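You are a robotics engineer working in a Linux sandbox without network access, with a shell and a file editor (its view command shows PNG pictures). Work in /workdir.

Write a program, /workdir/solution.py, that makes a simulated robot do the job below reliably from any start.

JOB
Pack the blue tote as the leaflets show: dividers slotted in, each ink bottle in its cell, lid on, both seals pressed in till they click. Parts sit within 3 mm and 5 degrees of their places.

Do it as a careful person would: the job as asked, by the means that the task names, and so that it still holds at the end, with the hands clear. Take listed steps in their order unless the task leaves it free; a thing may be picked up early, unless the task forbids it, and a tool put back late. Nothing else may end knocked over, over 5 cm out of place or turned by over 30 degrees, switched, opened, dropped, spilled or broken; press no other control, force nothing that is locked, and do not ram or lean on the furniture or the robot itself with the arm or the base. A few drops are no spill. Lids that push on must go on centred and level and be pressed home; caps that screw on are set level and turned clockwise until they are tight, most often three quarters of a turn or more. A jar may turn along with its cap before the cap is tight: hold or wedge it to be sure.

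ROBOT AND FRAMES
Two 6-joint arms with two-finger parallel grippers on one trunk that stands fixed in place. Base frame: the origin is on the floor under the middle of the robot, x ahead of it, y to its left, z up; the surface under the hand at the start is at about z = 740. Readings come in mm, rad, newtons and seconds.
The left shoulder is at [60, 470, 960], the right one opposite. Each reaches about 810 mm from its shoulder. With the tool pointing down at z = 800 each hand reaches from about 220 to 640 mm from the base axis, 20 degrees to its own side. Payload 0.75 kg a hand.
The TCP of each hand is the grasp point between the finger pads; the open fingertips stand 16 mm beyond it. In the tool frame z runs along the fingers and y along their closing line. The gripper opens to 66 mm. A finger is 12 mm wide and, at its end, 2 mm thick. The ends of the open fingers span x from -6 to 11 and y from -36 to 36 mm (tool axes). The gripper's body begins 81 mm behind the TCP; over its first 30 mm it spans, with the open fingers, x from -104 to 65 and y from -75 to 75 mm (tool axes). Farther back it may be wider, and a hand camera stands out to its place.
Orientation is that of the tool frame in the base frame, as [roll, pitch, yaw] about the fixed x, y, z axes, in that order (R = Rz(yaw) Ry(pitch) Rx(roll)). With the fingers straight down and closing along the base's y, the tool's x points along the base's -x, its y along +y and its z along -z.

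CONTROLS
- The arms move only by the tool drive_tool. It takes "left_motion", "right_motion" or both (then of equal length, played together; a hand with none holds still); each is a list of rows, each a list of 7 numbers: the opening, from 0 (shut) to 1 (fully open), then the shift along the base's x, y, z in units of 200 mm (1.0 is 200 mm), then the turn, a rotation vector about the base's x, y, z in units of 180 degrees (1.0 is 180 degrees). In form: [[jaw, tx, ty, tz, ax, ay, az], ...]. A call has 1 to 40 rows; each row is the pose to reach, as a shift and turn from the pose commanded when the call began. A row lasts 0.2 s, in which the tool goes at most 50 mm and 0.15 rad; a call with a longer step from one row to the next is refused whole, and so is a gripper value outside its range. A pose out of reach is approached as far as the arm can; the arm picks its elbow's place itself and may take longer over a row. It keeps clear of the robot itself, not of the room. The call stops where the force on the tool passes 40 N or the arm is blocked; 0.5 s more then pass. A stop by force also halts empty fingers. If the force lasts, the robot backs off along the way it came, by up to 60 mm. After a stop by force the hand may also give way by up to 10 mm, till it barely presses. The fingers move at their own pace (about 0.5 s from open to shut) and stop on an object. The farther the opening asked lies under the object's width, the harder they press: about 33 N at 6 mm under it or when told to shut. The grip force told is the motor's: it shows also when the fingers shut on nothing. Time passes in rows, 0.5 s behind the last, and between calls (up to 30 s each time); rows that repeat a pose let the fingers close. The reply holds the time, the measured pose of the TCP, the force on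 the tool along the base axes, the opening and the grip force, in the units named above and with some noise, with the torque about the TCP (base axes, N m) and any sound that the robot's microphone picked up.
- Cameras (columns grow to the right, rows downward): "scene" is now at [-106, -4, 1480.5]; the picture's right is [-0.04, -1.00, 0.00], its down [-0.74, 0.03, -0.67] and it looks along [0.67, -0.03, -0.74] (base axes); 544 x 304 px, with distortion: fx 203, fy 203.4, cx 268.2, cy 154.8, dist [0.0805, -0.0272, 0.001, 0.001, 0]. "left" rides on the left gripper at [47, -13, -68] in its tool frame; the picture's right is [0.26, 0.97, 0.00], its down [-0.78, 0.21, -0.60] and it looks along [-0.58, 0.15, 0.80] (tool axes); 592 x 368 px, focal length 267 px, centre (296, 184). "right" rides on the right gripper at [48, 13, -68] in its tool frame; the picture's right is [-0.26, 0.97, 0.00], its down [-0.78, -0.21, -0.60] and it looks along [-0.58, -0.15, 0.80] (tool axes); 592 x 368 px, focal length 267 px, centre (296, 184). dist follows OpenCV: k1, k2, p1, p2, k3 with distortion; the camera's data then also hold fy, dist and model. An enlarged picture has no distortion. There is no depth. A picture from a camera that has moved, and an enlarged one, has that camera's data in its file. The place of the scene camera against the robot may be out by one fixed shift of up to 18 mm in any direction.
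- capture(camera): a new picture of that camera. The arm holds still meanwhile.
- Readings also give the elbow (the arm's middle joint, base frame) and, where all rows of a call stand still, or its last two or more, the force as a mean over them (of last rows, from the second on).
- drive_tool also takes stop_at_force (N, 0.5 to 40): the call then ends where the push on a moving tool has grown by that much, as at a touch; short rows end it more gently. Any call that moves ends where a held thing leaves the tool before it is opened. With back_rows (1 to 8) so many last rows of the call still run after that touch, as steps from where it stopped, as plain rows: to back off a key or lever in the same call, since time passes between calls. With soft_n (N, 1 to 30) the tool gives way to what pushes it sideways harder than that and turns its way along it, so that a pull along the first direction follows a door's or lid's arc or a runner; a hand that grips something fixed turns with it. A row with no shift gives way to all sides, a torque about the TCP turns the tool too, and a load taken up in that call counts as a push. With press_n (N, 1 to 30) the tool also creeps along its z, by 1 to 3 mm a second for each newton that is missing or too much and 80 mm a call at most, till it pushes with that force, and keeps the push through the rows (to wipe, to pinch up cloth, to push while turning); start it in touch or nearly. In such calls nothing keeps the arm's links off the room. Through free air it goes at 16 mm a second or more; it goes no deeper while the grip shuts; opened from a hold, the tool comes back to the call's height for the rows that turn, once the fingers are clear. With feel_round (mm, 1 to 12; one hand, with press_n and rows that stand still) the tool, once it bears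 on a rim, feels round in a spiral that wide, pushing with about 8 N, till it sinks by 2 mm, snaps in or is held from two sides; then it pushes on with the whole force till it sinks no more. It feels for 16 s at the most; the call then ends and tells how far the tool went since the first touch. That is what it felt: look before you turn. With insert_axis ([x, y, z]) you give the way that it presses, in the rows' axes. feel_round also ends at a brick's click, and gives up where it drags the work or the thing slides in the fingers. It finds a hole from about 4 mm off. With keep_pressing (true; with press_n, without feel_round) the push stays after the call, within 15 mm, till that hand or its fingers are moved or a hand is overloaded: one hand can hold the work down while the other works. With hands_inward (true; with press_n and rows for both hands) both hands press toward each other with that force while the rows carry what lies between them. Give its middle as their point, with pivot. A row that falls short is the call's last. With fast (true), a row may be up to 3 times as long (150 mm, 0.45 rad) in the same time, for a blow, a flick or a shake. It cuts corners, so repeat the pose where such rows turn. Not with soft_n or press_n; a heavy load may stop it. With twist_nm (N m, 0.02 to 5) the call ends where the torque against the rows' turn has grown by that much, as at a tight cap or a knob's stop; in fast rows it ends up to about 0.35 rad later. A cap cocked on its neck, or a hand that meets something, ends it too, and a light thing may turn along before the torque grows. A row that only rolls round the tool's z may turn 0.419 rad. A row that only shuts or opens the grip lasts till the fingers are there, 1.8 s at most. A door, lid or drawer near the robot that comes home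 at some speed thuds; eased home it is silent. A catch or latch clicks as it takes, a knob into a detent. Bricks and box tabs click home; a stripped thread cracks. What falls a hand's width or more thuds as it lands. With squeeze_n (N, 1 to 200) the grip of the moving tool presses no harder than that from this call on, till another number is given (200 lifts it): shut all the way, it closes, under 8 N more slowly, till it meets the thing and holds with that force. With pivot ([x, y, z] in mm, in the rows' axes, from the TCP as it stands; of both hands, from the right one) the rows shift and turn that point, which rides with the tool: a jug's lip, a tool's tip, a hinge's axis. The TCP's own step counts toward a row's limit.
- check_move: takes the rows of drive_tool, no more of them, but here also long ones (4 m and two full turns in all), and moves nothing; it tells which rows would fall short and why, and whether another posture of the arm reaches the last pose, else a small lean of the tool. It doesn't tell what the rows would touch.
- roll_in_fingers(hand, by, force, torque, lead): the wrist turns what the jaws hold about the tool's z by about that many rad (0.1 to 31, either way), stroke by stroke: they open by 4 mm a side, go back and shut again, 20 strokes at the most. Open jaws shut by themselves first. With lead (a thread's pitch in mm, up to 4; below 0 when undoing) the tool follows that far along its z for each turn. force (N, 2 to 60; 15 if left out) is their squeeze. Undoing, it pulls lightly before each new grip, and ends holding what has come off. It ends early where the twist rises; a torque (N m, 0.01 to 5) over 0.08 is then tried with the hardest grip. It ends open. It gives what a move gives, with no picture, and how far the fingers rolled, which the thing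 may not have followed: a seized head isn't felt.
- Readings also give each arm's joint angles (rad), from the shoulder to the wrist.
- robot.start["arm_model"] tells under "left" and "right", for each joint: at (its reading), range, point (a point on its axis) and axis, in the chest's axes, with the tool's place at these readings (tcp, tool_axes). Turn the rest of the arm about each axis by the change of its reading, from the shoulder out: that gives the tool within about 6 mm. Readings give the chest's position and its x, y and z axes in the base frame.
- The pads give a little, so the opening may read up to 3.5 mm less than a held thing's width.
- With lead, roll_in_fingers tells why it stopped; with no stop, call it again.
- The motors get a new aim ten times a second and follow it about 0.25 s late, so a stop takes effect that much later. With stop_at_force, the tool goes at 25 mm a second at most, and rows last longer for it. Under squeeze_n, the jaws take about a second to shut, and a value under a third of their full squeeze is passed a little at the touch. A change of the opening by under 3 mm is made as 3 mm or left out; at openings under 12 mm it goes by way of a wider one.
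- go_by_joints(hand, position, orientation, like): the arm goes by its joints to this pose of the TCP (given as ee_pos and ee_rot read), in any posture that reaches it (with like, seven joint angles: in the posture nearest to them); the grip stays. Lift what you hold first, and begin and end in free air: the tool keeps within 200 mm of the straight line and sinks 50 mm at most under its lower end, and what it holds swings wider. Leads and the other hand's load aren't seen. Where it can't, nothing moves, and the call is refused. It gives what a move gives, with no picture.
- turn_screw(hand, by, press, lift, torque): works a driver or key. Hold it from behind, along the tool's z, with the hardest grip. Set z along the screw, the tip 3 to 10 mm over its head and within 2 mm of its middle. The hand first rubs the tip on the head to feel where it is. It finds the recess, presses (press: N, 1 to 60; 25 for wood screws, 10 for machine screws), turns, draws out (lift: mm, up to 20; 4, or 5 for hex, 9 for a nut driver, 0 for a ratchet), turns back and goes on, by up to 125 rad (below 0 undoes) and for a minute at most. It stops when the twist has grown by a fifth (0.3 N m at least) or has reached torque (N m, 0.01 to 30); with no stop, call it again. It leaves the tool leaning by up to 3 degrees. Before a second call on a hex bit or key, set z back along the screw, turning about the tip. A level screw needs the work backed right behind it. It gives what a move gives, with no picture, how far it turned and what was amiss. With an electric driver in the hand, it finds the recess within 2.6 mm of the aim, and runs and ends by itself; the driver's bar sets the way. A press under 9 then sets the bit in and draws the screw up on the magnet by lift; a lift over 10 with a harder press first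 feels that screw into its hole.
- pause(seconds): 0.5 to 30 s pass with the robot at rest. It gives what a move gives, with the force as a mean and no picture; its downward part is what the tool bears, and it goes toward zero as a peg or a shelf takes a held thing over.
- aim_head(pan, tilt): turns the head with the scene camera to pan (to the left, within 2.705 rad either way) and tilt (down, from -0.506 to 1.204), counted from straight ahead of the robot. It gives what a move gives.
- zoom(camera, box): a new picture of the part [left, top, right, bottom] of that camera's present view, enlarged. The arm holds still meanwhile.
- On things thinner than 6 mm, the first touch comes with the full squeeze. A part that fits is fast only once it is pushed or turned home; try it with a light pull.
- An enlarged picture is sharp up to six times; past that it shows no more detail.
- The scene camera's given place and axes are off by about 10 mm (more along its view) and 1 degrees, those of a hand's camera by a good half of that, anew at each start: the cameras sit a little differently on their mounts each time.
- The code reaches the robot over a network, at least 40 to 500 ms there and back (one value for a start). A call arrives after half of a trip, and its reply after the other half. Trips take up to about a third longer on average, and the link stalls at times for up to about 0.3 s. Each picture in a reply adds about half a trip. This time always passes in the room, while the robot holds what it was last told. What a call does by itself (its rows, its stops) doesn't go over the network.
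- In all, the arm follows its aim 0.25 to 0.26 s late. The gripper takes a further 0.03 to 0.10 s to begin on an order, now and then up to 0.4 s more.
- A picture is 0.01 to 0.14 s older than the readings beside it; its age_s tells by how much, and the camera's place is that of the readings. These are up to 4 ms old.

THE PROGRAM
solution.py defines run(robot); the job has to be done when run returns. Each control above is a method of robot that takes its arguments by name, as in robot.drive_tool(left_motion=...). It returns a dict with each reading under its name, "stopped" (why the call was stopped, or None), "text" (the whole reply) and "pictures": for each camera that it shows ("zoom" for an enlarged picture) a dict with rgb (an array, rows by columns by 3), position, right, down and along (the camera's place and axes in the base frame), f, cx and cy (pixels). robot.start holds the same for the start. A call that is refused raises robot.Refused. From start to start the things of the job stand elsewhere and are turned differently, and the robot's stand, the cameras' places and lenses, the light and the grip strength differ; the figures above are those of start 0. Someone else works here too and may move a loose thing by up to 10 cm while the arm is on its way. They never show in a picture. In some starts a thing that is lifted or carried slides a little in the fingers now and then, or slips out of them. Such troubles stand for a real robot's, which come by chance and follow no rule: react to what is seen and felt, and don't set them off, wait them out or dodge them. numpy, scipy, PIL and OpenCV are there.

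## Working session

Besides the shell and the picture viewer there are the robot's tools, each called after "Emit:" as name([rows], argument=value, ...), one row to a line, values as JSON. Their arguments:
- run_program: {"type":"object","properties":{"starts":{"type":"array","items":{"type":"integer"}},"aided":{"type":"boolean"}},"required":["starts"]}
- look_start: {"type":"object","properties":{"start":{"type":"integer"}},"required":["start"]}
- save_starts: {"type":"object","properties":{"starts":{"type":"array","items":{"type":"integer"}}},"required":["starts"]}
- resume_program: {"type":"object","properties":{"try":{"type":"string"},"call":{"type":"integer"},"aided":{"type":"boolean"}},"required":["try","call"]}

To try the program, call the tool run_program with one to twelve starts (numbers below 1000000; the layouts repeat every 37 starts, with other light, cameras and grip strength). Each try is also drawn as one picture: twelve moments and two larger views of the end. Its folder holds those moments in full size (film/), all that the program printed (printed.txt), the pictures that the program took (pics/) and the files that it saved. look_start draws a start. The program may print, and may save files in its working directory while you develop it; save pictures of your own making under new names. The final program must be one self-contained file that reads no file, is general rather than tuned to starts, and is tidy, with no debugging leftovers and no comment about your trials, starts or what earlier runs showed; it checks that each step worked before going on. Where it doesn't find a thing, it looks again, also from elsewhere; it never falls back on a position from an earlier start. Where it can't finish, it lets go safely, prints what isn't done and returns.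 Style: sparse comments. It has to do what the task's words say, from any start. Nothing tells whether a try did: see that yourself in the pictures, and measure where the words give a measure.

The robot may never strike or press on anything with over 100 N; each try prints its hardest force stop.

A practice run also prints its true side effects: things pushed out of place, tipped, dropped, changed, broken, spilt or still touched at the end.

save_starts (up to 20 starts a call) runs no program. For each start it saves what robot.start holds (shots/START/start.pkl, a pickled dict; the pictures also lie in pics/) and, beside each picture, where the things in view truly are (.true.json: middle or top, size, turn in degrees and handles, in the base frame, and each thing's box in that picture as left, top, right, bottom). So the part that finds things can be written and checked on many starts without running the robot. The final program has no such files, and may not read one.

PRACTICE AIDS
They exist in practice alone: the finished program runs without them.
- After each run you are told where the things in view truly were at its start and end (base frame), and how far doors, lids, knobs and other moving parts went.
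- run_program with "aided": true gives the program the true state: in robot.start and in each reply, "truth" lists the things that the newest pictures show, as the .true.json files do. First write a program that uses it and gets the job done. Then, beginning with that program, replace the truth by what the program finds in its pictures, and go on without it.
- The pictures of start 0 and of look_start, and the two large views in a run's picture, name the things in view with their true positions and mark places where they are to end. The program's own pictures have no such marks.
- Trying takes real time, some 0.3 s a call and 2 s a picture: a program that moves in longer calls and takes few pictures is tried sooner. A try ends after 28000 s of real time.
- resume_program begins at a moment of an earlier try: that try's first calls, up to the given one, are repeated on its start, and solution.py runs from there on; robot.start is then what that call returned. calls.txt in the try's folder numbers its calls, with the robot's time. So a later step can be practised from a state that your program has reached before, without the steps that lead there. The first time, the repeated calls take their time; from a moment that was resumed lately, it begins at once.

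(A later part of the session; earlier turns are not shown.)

```bash
cd /workdir; for s in 425 427 429 431 433 435 437 439; do echo "== $s"; grep -E "^(DROP|RUMMAGE|TROUBLE|STOPPED)" runs/039_start$s/log.txt | cut -c1-230; done
```

```text
== 425
DROP red bottle [90.3 15.9  0. ]
TROUBLE dropped for practice
RUMMAGE 412 red bottle [(array([438.4, 101. , 815.6]), 37)] true [([442.0, 98.0, 815.0], 37)]
TROUBLE the arm was stopped
RUMMAGE 474 red bottle [] true [([486.0, 217.0, 776.0], 0)]
DROP yellow bottle [ 56.6 -17.4   0. ]
TROUBLE dropped for practice
RUMMAGE 558 yellow bottle [(array([483.1,  56.3, 833.2]), 0)] true [([486.0, 53.0, 832.0], 0)]
TROUBLE the arm was stopped
RUMMAGE 676 yellow bottle [] true [([347.0, 458.0, 776.0], 0)]
DROP yellow bottle [124.2   4.1   0. ]
TROUBLE dropped for practice
RUMMAGE 707 yellow bottle [(array([506.7,  79.7, 805.1]), 73)] true [([510.0, 76.0, 805.0], 72)]
TROUBLE the yellow bottle is not where it was
RUMMAGE 742 yellow bottle [(array([506.7,  79.7, 805.1]), 73)] true [([510.0, 76.0, 805.0], 72)]
TROUBLE the yellow bottle is not where it was
TROUBLE the yellow bottle is not where it was
TROUBLE the yellow bottle is not where it was
TROUBLE the yellow bottle is not where it was
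TROUBLE the yellow bottle is not where it was
TROUBLE the yellow bottle is not where it was
TROUBLE the yellow bottle is not where it was
TROUBLE the yellow bottle is not where it was
TROUBLE the yellow bottle is not where it was
TROUBLE the yellow bottle is not where it was
TROUBLE the yellow bottle is not where it was
TROUBLE the yellow bottle is not where it was
STOPPED no green bottle is in sight and reach y: room.work()
== 427
DROP yellow bottle [-28.   11.4   0. ]
TROUBLE dropped for practice
RUMMAGE 450 yellow bottle [(array([469.5,  15.4, 815.8]), 37)] true [([468.0, 19.0, 815.0], 37)]
DROP yellow bottle [ 56.8 -52.4   0. ]
TROUBLE dropped for practice
RUMMAGE 616 yellow bottle [] true [([556.0, 138.0, 780.0], 0)]
DROP black bottle [133.2  50.7   0. ]
TROUBLE dropped for practice
RUMMAGE 741 black bottle [(array([478. , 179.5, 863.4]), 0)] true [([475.0, 183.0, 862.0], 0)]
DROP green bottle [-73.8  55.3   0. ]
TROUBLE dropped for practice
RUMMAGE 910 green bottle [(array([473.9, -13. , 805.5]), 73)] true [([472.0, -9.0, 805.0], 73)]
TROUBLE the green bottle is not where it was
TROUBLE the green bottle is not where it was
TROUBLE the green bottle is not where it was
TROUBLE the green bottle is not where it was
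TROUBLE the green bottle is not where it was
RUMMAGE 999 green bottle [(array([474.2, -13.1, 805.2]), 73)] true [([472.0, -9.0, 805.0], 73)]
STOPPED no green bottle is in sight and reach y: room.work()
== 429
DROP red bottle [118.6  37.1   0. ]
TROUBLE dropped for practice
RUMMAGE 377 red bottle [(array([415.2, 105.1, 781. ]), 0)] true [([416.0, 104.0, 780.0], 0)]
DROP green bottle [128.8  19.3   0. ]
TROUBLE dropped for practice
RUMMAGE 502 green bottle [(array([423. , 142.9, 863.4]), 1)] true [([424.0, 142.0, 862.0], 0)]
DROP black bottle [76.2 -1.1  0. ]
TROUBLE dropped for practice
RUMMAGE 629 black bottle [(array([451.4,  63.8, 821.5]), 91)] true [([452.0, 62.0, 821.0], 90)]
RUMMAGE 770 black bottle [(array([451.5,  63.8, 821.5]), 91)] true [([452.0, 62.0, 821.0], 90)]
RUMMAGE 955 black bottle [(array([451.5,  63.8, 821.5]), 91)] true [([452.0, 62.0, 821.0], 90)]
STOPPED no black bottle is in sight and reach y: room.work()
== 431
DROP black bottle [103.6 -55.7   0. ]
TROUBLE dropped for practice
RUMMAGE 477 black bottle [(array([560.1, 154.6, 805.6]), 73)] true [([556.0, 157.0, 805.0], 73)]
DROP red bottle [52.8  6.8  0. ]
TROUBLE dropped for practice
RUMMAGE 616 red bottle [(array([524.9, 113.7, 833.2]), 0)] true [([521.0, 116.0, 832.0], 0)]
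DROP yellow bottle [113.   -2.7   0. ]
TROUBLE dropped for practice
RUMMAGE 747 yellow bottle [] true [([564.0, 144.0, 805.0], 73)]
TROUBLE the yellow bottle is not where it was
TROUBLE the yellow bottle is not where it was
TROUBLE the yellow bottle is not where it was
TROUBLE the yellow bottle is not where it was
STOPPED no green bottle is in sight and reach y: room.work()
== 433
DROP black bottle [63.9 36.8  0. ]
TROUBLE dropped for practice
RUMMAGE 432 black bottle [(array([508.6, -16.8, 801.1]), 62)] true [([512.0, -20.0, 800.0], 61)]
DROP green bottle [63.4 16.5  0. ]
TROUBLE dropped for practice
RUMMAGE 608 green bottle [(array([572.9,  56.3, 816.3]), 37)] true [([577.0, 53.0, 815.0], 37)]
DROP yellow bottle [125.8 -37.5   0. ]
TROUBLE dropped for practice
RUMMAGE 857 yellow bottle [(array([585.3, 299.2, 860.9]), 21)] true [([589.0, 295.0, 859.0], 22)]
DROP green bottle [122.    1.3   0. ]
TROUBLE dropped for practice
RUMMAGE 995 green bottle [(array([551.6, 254.7, 823.8]), 109)] true [([556.0, 251.0, 822.0], 109)]
RUMMAGE 1055 green bottle [] true [([556.0, 251.0, 822.0], 109)]
RUMMAGE 1112 green bottle [] true [([556.0, 251.0, 822.0], 109)]
STOPPED no green bottle is in sight and reach y: room.work()
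== 435
TROUBLE the tote is not where it was
TROUBLE the seal lies otherwise than it seemed
DROP black bottle [-0.6 35.9  0. ]
TROUBLE dropped for practice
RUMMAGE 427 black bottle [(array([ 471.5, -242.8,  801.2]), 62)] true [([468.0, -241.0, 801.0], 62)]
DROP red bottle [11.9 10.9 -0. ]
TROUBLE dropped for practice
RUMMAGE 560 red bottle [(array([ 462. , -164.6,  819.7]), 48)] true [([460.0, -163.0, 818.0], 48)]
DROP black bottle [103.4  27.7   0. ]
TROUBLE dropped for practice
RUMMAGE 765 black bottle [(array([ 468.8, -111.1,  781.2]), 1)] true [([467.0, -109.0, 780.0], 0)]
DROP yellow bottle [11.9 41.6  0. ]
TROUBLE dropped for practice
RUMMAGE 979 yellow bottle [(array([ 471.9, -243.4,  801.4]), 62)] true [([469.0, -241.0, 800.0], 61)]
== 437
DROP black bottle [66.8 37.2  0. ]
TROUBLE dropped for practice
RUMMAGE 507 black bottle [(array([446.7, 161.7, 814.6]), 37)] true [([442.0, 165.0, 815.0], 38)]
DROP yellow bottle [86.  48.5  0. ]
TROUBLE dropped for practice
RUMMAGE 636 yellow bottle [(array([441.6, 145.9, 857.5]), 12)] true [([437.0, 150.0, 857.0], 12)]
TROUBLE audit yellow bottle True
DROP yellow bottle [ 35.4 -33.4   0. ]
TROUBLE dropped for practice
RUMMAGE 768 yellow bottle [] true [([508.0, 95.0, 780.0], 0)]
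DROP black bottle [-66.   30.5   0. ]
TROUBLE dropped for practice
RUMMAGE 907 black bottle [(array([450. , -40.3, 814.8]), 37)] true [([447.0, -36.0, 815.0], 37)]
DROP green bottle [138.7  58.   -0. ]
TROUBLE dropped for practice
RUMMAGE 1089 green bottle [] true [([350.0, 229.0, 766.0], 90)]
== 439
DROP red bottle [84.1 40.1  0. ]
TROUBLE dropped for practice
RUMMAGE 418 red bottle [(array([426.9, 185.3, 815.8]), 37)] true [([425.0, 188.0, 815.0], 37)]
DROP green bottle [62.7 30.8 -0. ]
TROUBLE dropped for practice
RUMMAGE 578 green bottle [(array([431.3, 150.1, 854.3]), 1)] true [([430.0, 153.0, 853.0], 0)]
DROP yellow bottle [-88.5  20.8   0. ]
TROUBLE dropped for practice
RUMMAGE 717 yellow bottle [(array([436.5,  62.7, 812.1]), 90)] true [([436.0, 66.0, 811.0], 90)]
TROUBLE the yellow bottle is not where it was
TROUBLE the yellow bottle is not where it was
TROUBLE the yellow bottle is not where it was
RUMMAGE 820 yellow bottle [(array([436.4,  62.7, 812.1]), 90)] true [([436.0, 66.0, 811.0], 90)]
STOPPED no yellow bottle is in sight and reach : room.work()
```

```bash
cd /workdir; cat src/d_see.py src/e_plan.py
```

```text
# ---------------------------------------------------------------- pictures

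# Each colour is a stretch in (log red/green, log blue/green), with its width.
HUES = {"table": ((0.24, -0.05), (0.40, -0.12), 0.10), "red": ((0.62, -0.05), (1.7, -0.2), 0.16),
        "orange": ((0.6, -0.42), (1.0, -1.6), 0.19), "card": ((0.11, -0.28), (0.33, -0.68), 0.15),
        "yellow": ((0.05, -0.5), (0.3, -2.0), 0.17), "green": ((-0.35, -0.22), (-1.3, -0.8), 0.19),
        "blue": ((-0.15, 0.09), (-0.5, 0.32), 0.13), "grey": ((0.02, 0.0), (-0.08, 0.02), 0.11)}
TABLE_HUE = np.array([0.30, -0.08])


def chroma(rgb):
    level = np.log(np.asarray(rgb, np.float32) + 6)
    return level[..., ::2] - level[..., 1:2]


def hue_charts():
    """For each colour, how well each hue fits it, on a grid of 0.01 from -3 on."""
    hue, like = np.stack(np.meshgrid(*[np.arange(-3, 3, 0.01)] * 2), -1), {}
    for colour, (a, b, width) in HUES.items():
        along = np.subtract(b, a)
        t = np.clip((hue - a) @ along / (along @ along), 0, 1)
        like[colour] = 1 / (1 + (((hue - a - t[..., None] * along) / width) ** 2).sum(-1) ** 2)
    best = np.max(list(like.values()), 0)
    return {colour: (v * v / best).astype(np.float32) for colour, v in like.items()}


CHARTS = hue_charts()


def lookup(image, uv):
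    at = (uv - 0.5).astype(np.float32)
    return cv2.remap(image, at[..., 0], at[..., 1], cv2.INTER_LINEAR, borderMode=cv2.BORDER_REPLICATE)


def camera_of(picture):
    u, _, v = np.linalg.svd(np.c_[picture["right"], picture["down"], picture["along"]])
    return pose(picture["position"], u @ v)


class View:
    """A picture, its camera's pose, and the bodies that stood in the room at the time."""

    def __init__(self, picture, camera, q=None):
        self.rgb = np.asarray(picture["rgb"], np.float32)
        self.f, self.centre = picture["f"], np.array([picture["cx"], picture["cy"]])
        self.size = np.array(self.rgb.shape[1::-1])
        self.camera, self.q = camera, q
        self.pose = self.told = camera_of(picture)
        self.bodies, self.cast, self.level, self.maps = [], np.zeros(2, np.float32), 160.0, {}
        self.vague, self.trimmed = [], False

    def project(self, P):
        C = (np.asarray(P, float) - self.pose[:3, 3]) @ self.pose[:3, :3]
        return self.centre + self.f * C[..., :2] / np.maximum(C[..., 2:], 5)

    def inside(self, uv, margin=2):
        return ((uv > margin) & (uv < self.size - margin)).all(-1)

    def covered(self, P, but=None, grow=1.0):
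        hit = np.zeros(len(P), bool)
        for owner, shape, T in self.bodies:
            if owner is not but:
                hit |= shape.hides(apply(inv(T), self.pose[:3, 3]), apply(inv(T), P), grow + 4 * (owner in self.vague))
        return hit

    def blot(self, image, P):
        """Clears the image where the convex body with these corners shows."""
        C = apply(inv(self.pose), P)
        ahead, behind = C[C[:, 2] > 10], C[C[:, 2] <= 10]
        if len(ahead):
            C = np.vstack([ahead] + [a + (b - a) * (a[2] - 10) / (a[2] - b[2]) for a in ahead for b in behind])
            uv = self.centre + self.f * C[:, :2] / C[:, 2:]
            outline = cv2.convexHull(np.clip(uv, -30000, 30000).astype(np.int32))
            cv2.fillConvexPoly(image, outline, 0)
            cv2.polylines(image, [outline], True, 0, 3)

    def member(self, colour):
        if colour not in self.maps:
            rgb = cv2.GaussianBlur(self.rgb, (0, 0), 0.7)
            like = lookup(CHARTS["grey" if colour == "black" else colour], (chroma(rgb) - self.cast + 3) * 100)
            if colour == "black":
                like = np.maximum(like / (1 + (rgb[..., 0] / (1.5 * self.level)) ** 8), 1 / (1 + (rgb.max(2) / (0.3 * self.level)) ** 6))
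            self.maps[colour] = like
        return self.maps[colour]

    def steps(self, uv, normal, reach, tints, keep=4):
        """The strongest colour steps along each normal: their places and how much they look like the part's edge."""
        s = np.arange(-reach - 2, reach + 2.1, 0.5)
        rays, side = uv[:, None] + s[:, None] * normal[:, None], normal[:, None, ::-1] * [1, -1]
        rgb = sum(lookup(self.rgb, rays + k * side) for k in (-1.5, 0, 1.5)) / 3
        g = np.linalg.norm(rgb[:, 2:] - rgb[:, :-2], axis=2)
        a, b, c = g[:, 2:-4], g[:, 3:-3], g[:, 4:-2]
        weight = np.where((b >= a) & (b > c), b * b / (b * b + 60), 0)
        if tints:
            glare = np.clip((rgb.min(2) - 160) / 50, 0, 1)
            own, light = np.max([glare] + [lookup(self.member(colour), rays) for colour in tints], 0), rgb.sum(2)
            darker = np.where(light[:, 7:-1] < light[:, 1:-7], 0.9, 0.4)
            weight = weight * (0.1 + 0.9 * np.sqrt(own[:, 1:-7])) * np.maximum(1 - own[:, 7:-1], darker)
        place = s[4:-4] + np.clip(0.25 * (a - c) / np.minimum(a - 2 * b + c, -1e-6), -0.25, 0.25)
        best = np.argsort(-(weight + 1e-4 * b * (weight > 0)), 1)[:, :keep]
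        return np.take_along_axis(place, best, 1), np.take_along_axis(weight, best, 1)


class Fit:
    """The pose of a shape that best explains the edges in some views, given a prior pose and its covariance."""

    def __init__(self, shape, prior, doubt, views, but=None):
        self.shape, self.views, self.but = shape, views, but
        w, V = np.linalg.eigh(doubt)
        self.root = V * np.sqrt(np.maximum(w, 1e-12))
        self.pose, self.count, self.expected, self.share, self.info = prior, 0, 0, 0.0, np.zeros((6, 6))
        self.matched = [0] * len(views)
        rng = np.random.default_rng(0)
        for reach, blur, draws in ((1, 0.3, 2500), (0.5, 0.15, 1500), (0.15, 0.06, 0), (0.05, 0, 0), (0, 0, 0)):
            rows = [r for r in (self.sample(k, reach) for k in range(len(views))) if r]
            if not rows:
                self.count, self.share = 0, 0.0
                return
            J, place, weight, spread, source = (np.concatenate(c) for c in zip(*rows))
            A, width = J @ self.root, np.maximum(0.6, blur * spread)
            trust = np.minimum(1, 25 / np.bincount(source)[source])
            back = np.linalg.solve(self.root, gap(self.pose, prior))
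            starts = [np.zeros(6)]
            if draws:
                tries, some = rng.normal(size=(draws, 6)) * 1.15 * reach, slice(None, None, len(A) // 100 + 1)
                miss = ((place[some] - (tries @ A[some].T)[..., None]) / width[some, None]).astype(np.float32)
                starts += list(tries[np.argsort(-(weight[some] / (1 + miss * miss) ** 2).max(2).sum(1))[:10]])
            _, z, pull = max((self.climb(z, A, place, weight, width, trust, back) for z in starts), key=lambda r: r[0])
            self.pose = self.pose @ nudge(self.root @ z)
        good = pull > 0.45
        self.count, self.expected, self.share = int(good.sum()), len(good), float(good.mean())
        self.matched = [int(good[source == k].sum()) for k in range(len(views))]
        self.info = (J.T * good * trust) @ J / 0.5 ** 2
        self.doubt = self.root @ inv(self.root.T @ self.info @ self.root + np.eye(6)) @ self.root.T

    @property
    def score(self):
        return 2 * self.count - self.expected

    def sure(self, least=14):
        return self.count >= least and self.share > (0.7 if self.shape in (TOTE, LID) else 0.5)

    def visible(self, view):
        eye = apply(inv(self.pose), view.pose[:3, 3])
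        E = self.shape.edges(eye)
        P = apply(self.pose, E[:, :3])
        seen = view.inside(view.project(P))
        if self.shape.colour:
            seen &= ~self.shape.hides(eye, E[:, :3], -0.4) & ~view.covered(P, self.but)
        return E[seen]

    def sample(self, k, reach):
        view = self.views[k]
        E = self.visible(view)
        if len(E) < 4:
            return None
        at = lambda P, T=self.pose: view.project(apply(T, P))
        uv = at(E[:, :3])
        normal = unit(at(E[:, :3] + 0.1 * E[:, 3:6]) - uv)[:, ::-1] * [1, -1]
        normal *= np.where(((at(E[:, :3] + 0.1 * E[:, 6:]) - uv) * normal).sum(1) < 0, -1, 1)[:, None]
        J = np.array([((at(E[:, :3], self.pose @ nudge(1e-4 * e)) - uv) * normal).sum(1) / 1e-4 for e in np.eye(6)]).T
        spread = np.minimum(np.linalg.norm(J @ self.root, axis=1), 20)
        span = int(3 + 2.7 * reach * np.percentile(spread, 90))
        return (J, *view.steps(uv, normal, span, self.shape.tints), spread, np.full(len(E), k))

    @staticmethod
    def climb(z, A, place, weight, width, trust, back):
        for i in range(10):
            sigma = np.maximum(0.6, width * max(0.45, 0.85 ** i))
            like = weight * np.exp(-0.5 * ((place - (A @ z)[:, None]) / sigma[:, None]) ** 2)
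            share = like / (like.sum(1, keepdims=True) + 0.15)
            scale = trust / sigma ** 2
            z = np.linalg.solve((A.T * share.sum(1) * scale) @ A + np.eye(6), A.T @ ((share * place).sum(1) * scale) + back)
        return like.max(1) @ trust - 0.15 * norm(z - back) ** 2, z, share.max(1)


def spread(x, y, z, about_x, about_y, about_z):
    """A covariance from standard deviations in mm and degrees."""
    return np.diag([x, y, z, about_x * DEG, about_y * DEG, about_z * DEG]) ** 2


def resting(thing, mm, deg, height=0.6):
    """The covariance, in its own frame, of a thing that may have slid and turned on a level surface, or in its slot."""
    if thing.shape in DIVIDERS:
        return spread(mm, 0.3, 0.5, 0.7, 0.15, 0.15)
    return moved(spread(mm, mm, height, 0.15, 0.15, deg), inv(pose(apply(thing.pose, thing.shape.middle))) @ thing.pose)


def moved(doubt, T):
    """The covariance of a frame that rides at T on the frame with the given one."""
    J = np.array([gap(T, nudge(1e-5 * e) @ T) / 1e-5 for e in np.eye(6)]).T
    return J @ doubt @ J.T


# ---------------------------------------------------------------- calibration

class Rig:
    """Joint offsets, camera mounts and the scene camera's error, solved from views of the tote and the fingers."""

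    SLOT = {"left": np.arange(12), "right": np.arange(12, 24), "scene": np.arange(24, 30), "tote": np.arange(30, 33)}
    PRIOR = np.array(([1.2 * DEG, 0.5 * DEG, 0.6 * DEG, 2 * DEG, 2 * DEG, 3 * DEG] + [4, 4, 9] + [0.7 * DEG] * 3) * 2
                     + [13, 13, 20] + [0.9 * DEG] * 3 + [40, 40, 5 * DEG])

    def __init__(self, start):
        self.mount = {hand: inv(told(start, hand)) @ camera_of(start["pictures"][hand]) for hand in HANDS}
        self.x, self.doubt, self.seen = np.zeros(33), np.diag(self.PRIOR ** 2), []
        self.head = self.anchor = np.eye(4)
        self.mean, self.weight = self.x, inv(self.doubt)

    def moor(self, anchor):
        """Keeps what is learnt, and goes on with the tote standing near a new anchor."""
        self.doubt[30:], self.doubt[:, 30:] = 0, 0
        self.doubt[30:, 30:] = np.diag(self.PRIOR[30:] ** 2)
        self.x = np.r_[self.x[:30], 0, 0, 0]
        self.anchor, self.mean, self.weight, self.seen = anchor, self.x, inv(self.doubt), []

    def offset(self, hand):
        return self.x[self.SLOT[hand][:6]]

    def lens(self, hand, x=None):
        return self.mount[hand] @ nudge((self.x if x is None else x)[self.SLOT[hand][6:]])

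    def camera(self, name, q, x=None):
        x = self.x if x is None else x
        if name == "scene":
            return self.head @ nudge(x[24:30])
        return forward(name, q + x[self.SLOT[name][:6]]) @ self.lens(name, x)

    def tote(self, x=None):
        return self.anchor @ flat(*(self.x if x is None else x)[30:], 0)

    def predict(self, name, q, fingers, x):
        return inv(self.lens(name, x)) if fingers else inv(self.camera(name, q, x)) @ self.tote(x)

    def slopes(self, name, q, fingers):
        T, J = self.predict(name, q, fingers, self.x), np.zeros((6, 33))
        for i in np.r_[self.SLOT[name], self.SLOT["tote"]]:
            J[:, i] = gap(T, self.predict(name, q, fingers, self.x + 1e-5 * (np.arange(33) == i))) / 1e-5
        return T, J

    def learn(self, view, thing):
        """Fits the tote or the view's own fingers and takes the result in."""
        shape = thing.shape
        key = view.camera, view.q, shape is not TOTE
        T, J = self.slopes(*key)
        fit = Fit(shape, view.pose @ T, 1.5 * J @ self.doubt @ J.T + spread(1, 1, 1, 0.3, 0.3, 0.3), [view], thing)
        if fit.share < 0.6 or fit.count < 40:
            return False
        T = inv(view.pose) @ fit.pose
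        jitter = spread(0.03, 0.03, 0.03, 0.02, 0.02, 0.02)
        if view.camera in HANDS and shape is TOTE:
            jitter += J[:, self.SLOT[view.camera][:6]] @ J[:, self.SLOT[view.camera][:6]].T * 6e-4 ** 2
        self.seen.append((key, T, np.linalg.solve(np.eye(6) + fit.info @ jitter, fit.info)))
        self.solve()
        return True

    def solve(self):
        for i in range(2):
            H, g = self.weight, self.weight @ (self.mean - self.x)
            for k, (key, T, info) in enumerate(self.seen):
                now, J = self.slopes(*key)
                miss = gap(now, T)
                w = 1.0 if i == 0 and k == len(self.seen) - 1 else 1 / (1 + miss @ info @ miss / 40)
                H, g = H + w * J.T @ info @ J, g + w * J.T @ info @ miss
            self.doubt = inv(H)
            self.x = self.x + self.doubt @ g


# ---------------------------------------------------------------- planning

MAP_X, MAP_Y = np.arange(200, 800, 2.0), np.arange(-760, 760, 2.0)
MAP = np.stack(np.meshgrid(MAP_X, MAP_Y, [TABLE], indexing="ij"), -1)[:, :, 0]
CELLS = {(x, y): colour for y, row in ((-32.5, ("green", "yellow", "black", "red")), (32.5, ("red", "black", "yellow", "green")))
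         for x, colour in zip((96.5, 32, -32, -96.5), row)}
STEPS = [[(LONG, flat(0, 0, 0, FLOOR))],
         [(SHORT, flat(x, 0, np.pi / 2, FLOOR)) for x in (0, PITCH, -PITCH)],
         [(BOTTLE[colour], flat(x, y, 0, FLOOR)) for colour in BOTTLE for (x, y) in CELLS if CELLS[x, y] == colour],
         [(LID, flat(0, 0, 0, RIM - 6))],
         [(SEAL, flat(x, 0, 0, RIM - 12)) for x in (HOLE, -HOLE)]]
PLACES = [(step, shape, at) for step, places in enumerate(STEPS) for shape, at in places]
STAGE = (0, 0, 1, 2, 2)
BERTHS = np.array([flat(x, y, yaw * DEG) for yaw in (90, 82, 98) for x in range(450, 610, 10) for y in range(-240, 190, 20)])
LYING = {SEAL: pose((22, 0, 9), ry(-np.pi / 2)), **{b: pose((30, 0, 26), ry(-np.pi / 2)) for b in BOTTLES}}
REGRASP, DRAG, MISSING = 4.0, 5.0, 14.0
# What it costs to set a thing down and take it anew, with the same hand and with the other.
DETOURS = {LONG: (np.inf, np.inf), SHORT: (np.inf, np.inf), LID: (REGRASP + 3, np.inf), SEAL: (REGRASP + 1, REGRASP + 2)}


class Thing:
    """Things of one group move together; place numbers the place in the tote that a packed one has."""

    def __init__(self, shape, where, group=None):
        self.shape, self.pose, self.name, self.place, self.failures = shape, where, shape.name, None, 0
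        self.group = shape if shape in (TOTE, RACK) else group


class Relief:
    """The height of everything round some places on a 1 mm grid, grown by several margins."""
< truncated lines 301-435 >
..., pose((25, 0, 0)))]

    def margin(self, P):
        i, j = (np.clip((P[..., k] - axis[0]) // 2, 0, len(axis) - 1).astype(int) for k, axis in enumerate((MAP_X, MAP_Y)))
        return self.inland[i, j]


def lift_of(shape):
    return 35.0 if shape in (LID, SEAL, TOTE) else 95.0


@functools.lru_cache(None)
def snugness(k):
    """For place k: tool poses in the tote's frame, their grips, and how tight they are in the packed tote."""
    step, shape, at = PLACES[k]
    T = flat(450, 0, np.pi / 2)
    inside = [Thing(s, T @ a) for i, (n, s, a) in enumerate(PLACES) if n <= step and i != k]
    access = Access(shape, [T @ at], final=True)
    return Relief([Thing(TOTE, T)] + inside, T @ at).crowding(T @ at @ access.ways, access.grips[0].width + 8)


def placing(k, totes):
    """The cost of filling place k, by the tote's pose, hand and grip."""
    step, shape, at = PLACES[k]
    target = Access(shape, totes @ at, lift_of(shape), True)
    target.cost += snugness(k)
    return target.table()


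@functools.lru_cache(None)
def placing_at_berths(k):
    return placing(k, BERTHS)


def clearance(thing, totes):
    P = np.vstack([apply(inv(T) @ thing.pose, thing.shape.skin[::2]) for T in totes])
    return np.maximum(np.abs(P[:, 0]) - 134, np.abs(P[:, 1]) - 70).min()


class Planner:
    """Chooses the next move for the things as they stand; begun is a move whose thing is still in the hand."""

    def __init__(self, things, table, begun=None):
        self.things, self.table, self.begun = [t for t in things if not begun or t is not begun.thing], table, begun
        self.tote = next(t for t in things if t.shape is TOTE)
        self.loose = [t for t in things if t.place is None and t.shape not in (TOTE, RACK, HOLDER)]
        self.todo = [k for k in range(len(PLACES)) if all(t.place != k for t in things)]
        self.now = [k for k in self.todo if PLACES[k][0] == PLACES[self.todo[0]][0]]
        self.top = next((t for t in things if t.shape is LID and t.place is not None), self.tote)
        self.strays = [t for t in self.loose if t in self.things and self.top is self.tote and self.blocks(t, len(PLACES) - 3)]
        self.sources = {begun.thing: begun.hold} if begun else {}
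        self.rng = np.random.default_rng(sum(t.failures for t in things))

    def relief(self, poses, without, totes=()):
        return Relief([t for t in self.things + self.table.fixtures if t not in without] + [Thing(LID, T @ flat(0, 0, 0, RIM - 6)) for T in totes], poses)

    def reach(self, thing, where=None):
        """Access for the free hands; after failures, other grips get their turn."""
        access = Access(thing.shape, [thing.pose if where is None else where], 35)
        access.cost += min(1.5, max(0, thing.failures - 1)) * self.rng.random(access.cost.shape)
        if self.begun:
            access.cost[HANDS.index(self.begun.hand)] = np.inf
        return access

    def source(self, thing):
        if thing not in self.sources:
            self.sources[thing] = self.reach(thing).crowd(self.relief(thing.pose, [thing]), most=10)
        return self.sources[thing]

    def rests(self, thing, keep_off=()):
        """Free poses on the table, and on the lid once that is on."""
        shape = thing.shape
        step, yaws = (20, 1) if shape in BOTTLES else (35, 8)
        base = LYING[shape] if shape is SEAL else np.eye(4)
        poses = np.array([flat(x, y, yaw) @ base for x in np.arange(250, 660, step) for y in np.arange(-600, 600, step)
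                          for yaw in np.arange(yaws) * 2 * np.pi / yaws / (2 if shape is LID else 1)])
        poses = poses[self.table.margin(poses[:, :3, 3]) > min(shape.radius, 60) + 35]
        if self.top is not self.tote:
            poses = np.array(list(poses) + [self.tote.pose @ flat(s * x, 0, yaw, RIM + 4) @ base for s in (1, -1) for x in (82, 95, 108)
                                            for yaw in np.arange(16) * np.pi / 8])
        relief = self.relief(poses, [thing], keep_off)
        points = shape.skin[::3]
        points = apply(inv(base), apply(base, points) * [1, 1, 0] + 17 * Z)
        return poses[relief.rise(poses, points, 16)[0] < 0]

    def stopover(self, thing, onward, keep_off=(), bound=np.inf):
        """The move to the free pose from which the onward cost, by hand and grip, is least."""
        poses, source = self.rests(thing, keep_off), self.source(thing)
        if not len(poses) or source.table().min() == np.inf:
            return None
        rest = Access(thing.shape, poses, 35)
        later = self.relief(poses, [thing], keep_off[-1:])
        trip = np.linalg.norm(poses[:, :2, 3] - thing.pose[:2, 3], axis=1) / 600
        total = lambda t: (t + source.table()).min((1, 2)) + (t + onward).min((1, 2)) + trip + REGRASP
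        hope, best = total(rest.table()), None
        for rows in np.array_split(np.argsort(hope), len(poses) // 16 + 1)[:25]:
            if hope[rows[0]] >= bound - 0.5:
                break
            cost = total(rest.crowd(later, rows).table())[rows]
            if cost.min() < bound:
                bound, best = cost.min(), Move(thing, source, rest, rows[cost.argmin()])
                best.cost = bound
        return best

    def rake(self, seal):
        """The push that brings a hemmed-in seal to where it can be gripped."""
        others, everything = self.relief(seal.pose, [seal]), self.relief(seal.pose, [])
        draws = self.rng.uniform((0, -0.9, -0.3, 11, -3, -4, 15), (2 * np.pi, 0.9, 0.5, 34, 3, 2, 80), (8000, 7))
        T = np.array([flat(0, 0, way, 0) @ pose((-back, side, up), ry(-lean) @ leaning(np.pi / 2, tilt, k % 2 * np.pi))
                      for k, (way, tilt, lean, back, side, up, far) in enumerate(draws)])
        T = shifted(T, apply(seal.pose, 24 * Z)) @ pose((-3, 0, -15.5))
        strains = np.array([strain(hand, T) for hand in HANDS])
        cost = strains.min(0) + everything.crowding(T, 0) + np.abs(draws[:, 3:]) @ [0.05, 0.2, 0, 0.02]
        for i in np.argsort(cost)[:np.sum(cost < 8)]:
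            way, back, far, h = rz(draws[i, 0])[:, 0], draws[i, 3], draws[i, 6], strains[:, i].argmin()
            track, sweep = (np.array([shifted(P, s * way) for s in np.linspace(0, length, 14)])
                            for P, length in ((seal.pose, far), (T[i], far + back - 9)))
            if others.rise(track, SEAL.core, 1).max() < 0 and (others.crowding(sweep, 0) + strain(HANDS[h], sweep)).max() < 5:
                before, after = self.table.margin(track[[0, -1], :3, 3])
                if after > min(40, before + 5) and Access(SEAL, track[-1:], 35).crowd(others).cost.min() < 3.5:
                    return Push(seal, HANDS[h], T[i], (far + back - 9) * way)
        return None

    def blocks(self, thing, k):
        """Whether the thing is in or over place k."""
        P = apply(inv(self.tote.pose @ PLACES[k][2]) @ thing.pose, thing.shape.core)[:, :2]
        return (np.abs(P) < PLACES[k][1].corners.max(0)[:2] + 3).all(1).mean() > 0.15

    def pack(self):
        """The cheapest move of the present step: straight into the tote, or to a stopover."""
        relief = self.relief(self.tote.pose @ np.array([PLACES[k][2] for k in self.now]), [])
        targets = {k: Access(PLACES[k][1], [self.tote.pose @ PLACES[k][2]], lift_of(PLACES[k][1]), True).crowd(relief) for k in self.now}
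        pairs = [(t, k, targets[k]) for k in self.now for t in ([self.begun.thing] if self.begun else self.strays or self.loose)
                 if t.shape is PLACES[k][1] and not any(self.blocks(s, k) for s in self.strays if s is not t)]
        pairs = [(t, k, target) for t, k, target in pairs if not self.begun and self.blocks(t, k)] or pairs
        best = min((Move(t, self.source(t), target, place=k) for t, k, target in pairs), key=lambda m: m.cost, default=None)
        best = best if best and best.cost < np.inf else None
        for t, k, target in sorted(pairs, key=lambda p: self.source(p[0]).table().min() + p[2].table().min()):
            bound = best.cost - 1 if best else np.inf
            if self.source(t).table().min() + target.table().min() + REGRASP < bound and t.shape not in DIVIDERS:
                best = self.stopover(t, target.table(), bound=bound) or best
        return best

    def berths(self, forced):
        """Poses for the tote, the present one first, with what the rest of the job would cost at each."""
        poses = np.concatenate([[self.tote.pose], BERTHS])
        stages, doable = np.zeros((3, len(poses))), np.zeros(len(poses), bool)
        for (step, shape), places in itertools.groupby(self.todo, lambda k: PLACES[k][:2]):
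            places = list(places)
            reach = [(self.begun.hold if self.begun and t is self.begun.thing else Access(shape, [t.pose], 35)).table()[0]
                     for t in self.loose if t.shape is shape]
            known = len(reach)
            reach += [np.full((2, 1), REGRASP)] * (len(places) - known)
            regrasp, handover = DETOURS.get(shape, (REGRASP + 1, REGRASP + 2))
            costs = []
            for k in places:
                table = np.concatenate([placing(k, poses[:1]), placing_at_berths(k)])
                costs.append([np.min([(table + r).min((1, 2)), (table.min(2) + r.min(1)).min(1) + regrasp,
                                      table.min((1, 2)) + handover + forced * MISSING], 0) for r in reach])
            costs = np.minimum(costs, MISSING * (3 if step > 2 else 1))
            doable |= (costs[:, :known] < MISSING).any((0, 1)) & (places[0] in self.now)
            stages[STAGE[step]] += np.min([costs[range(len(places)), order].sum(0)
                                           for order in itertools.permutations(range(len(reach)), len(places))], 0)
        doable &= poses[:, 0, 3] < max(self.tote.pose[0, 3], 560) + 10
        cost = np.zeros(len(poses))
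        for stage in range(2, STAGE[PLACES[self.now[0]][0]], -1):
            cost = np.minimum(cost + stages[stage], (cost + stages[stage]).min() + DRAG + (0, 2, 24)[stage])
        return poses, np.where(doable, cost + stages[STAGE[PLACES[self.now[0]][0]]], np.inf)

    def picks(self, thing):
        """The best tool poses for taking the thing, and their costs, if only the rack and the holder stood near."""
        access = Access(thing.shape, [thing.pose], 35)
        access.crowd(self.relief(thing.pose, [t for t in self.things if t.shape not in (RACK, HOLDER)]), most=10)
        cost = access.cost.min(0)[0]
        best = np.argsort(cost)[:min(40, np.sum(cost < np.inf))]
        return (thing.pose @ access.ways)[best], cost[best] / 3

    def shift(self, barren=()):
        """The move that brings the tote to a better pose or clears the room round it; barren are poses to be left."""
        forced = len(barren) > 0
        poses, cost = self.berths(forced)
        start, bound, best = self.tote.pose, np.inf, None
        others = [t for t in self.things if t is not self.tote and t.place is None]
        picks = {t: self.picks(t) for t in others if t in self.loose and t.shape not in DIVIDERS}
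        empty, bare, closed = (Relief([self.tote, Thing(LID, start @ flat(0, 0, 0, RIM - 6))][:n], start) for n in range(3))
        tight = lambda relief, t, T: (relief.crowding(start @ inv(T) @ picks[t][0], grips(t.shape)[0].width + 8) + picks[t][1]).min(initial=9)
        shut = lambda T: [t for t in picks if tight(closed if t.shape is SEAL else bare, t, T) > tight(empty, t, T) + 1.3]
        way = np.linalg.norm(poses[:, :2, 3] - start[:2, 3], axis=1)
        cost[1:] += DRAG + sum(0.4 if t.shape in DIVIDERS else 2 for t in self.things if t.place is not None) + way[1:] / 200
        for T in barren:
            cost[np.linalg.norm(poses[:, :2, 3] - T[:2, 3], axis=1) < 30 * len(barren)] = np.inf
        for i in np.argsort(cost):
            if cost[i] >= bound:
                break
            path = line(start, poses[i], 15)
            blockers = [t for t in others if norm(t.pose[:2, 3] - poses[i, :2, 3]) < 200 + t.shape.radius + way[i]
                        and clearance(t, path) < min(12 if t.group else 8, clearance(t, [start]) - 1)]
            total = cost[i] + REGRASP * len(blockers)
            if total >= bound or any(t not in picks or self.source(t).table().min() == np.inf for t in blockers):
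                continue
            for t in shut(poses[i]):
                if t not in blockers:
                    free = self.source(t).table().min() < np.inf
                    blockers += [t] * bool(free)
                    total += REGRASP if free else MISSING
            move = self.haul(path, blockers) if i else None
            total += move.cost / 2 if i else 0
            if total < bound:
                bound, best = total, (move, blockers, path)
        move, blockers, path = best or (None, [], None)
        for t in blockers:
            onward = np.min([placing(k, path[-1][None])[0] for k in range(len(PLACES)) if PLACES[k][1] is t.shape], 0)
            aside = self.stopover(t, np.minimum(onward, REGRASP + 1), path)
            if aside:
                return aside
        return None if blockers else move

    def haul(self, path, cleared):
        """The move that drags the tote along the path, by its wall or by the lid's handle."""
        relief = self.relief(path + [self.tote.pose], [t for t in self.things if t.group is TOTE or t in cleared])
        ends = [self.reach(self.top, T @ inv(self.tote.pose) @ self.top.pose).crowd(relief) for T in (self.tote.pose, path[-1])]
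        lever = (self.top.pose @ ends[0].ways)[:, :3, 3] - self.tote.pose[:3, 3]
        step, swing = (path[-1] - self.tote.pose)[:3, 3], 85 * wrap(yaw_of(path[-1]) - yaw_of(self.tote.pose))
        twist = np.abs(np.cross(lever, step)[:, 2] - 85 * swing) + 0.15 * np.maximum(0, -lever @ step)
        weight = 1 + 0.3 * sum(t.place is not None and t.shape in BOTTLES for t in self.things)
        ends[0].cost = ends[1].cost = (ends[0].cost + ends[1].cost + (weight * twist / np.hypot(norm(step), swing) / 70) ** 2) / 2
        return Move(self.top, *ends)

    def next(self, left):
        """left are the poses that the tote has been dragged from since something was last packed."""
        if self.begun and self.begun.thing.shape not in DIVIDERS:
            return self.pack() or self.stopover(self.begun.thing, 0)
        if self.strays and not self.begun:
            return self.pack() or self.stopover(self.strays[0], 0)
        hemmed = [t for t in self.loose if t.shape is SEAL and not self.begun and (t.failures > 2 or self.source(t).table().min() == np.inf)]
        eager = not (left or self.begun) and self.top is self.tote
        move = next(filter(None, map(self.rake, hemmed)), None) or eager and self.shift() or self.pack()
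        if not move and (self.begun or any(len(self.picks(t)[0]) for t in self.loose for k in self.now if t.shape is PLACES[k][1])):
            return self.shift(left + [self.tote.pose])
        return move
```

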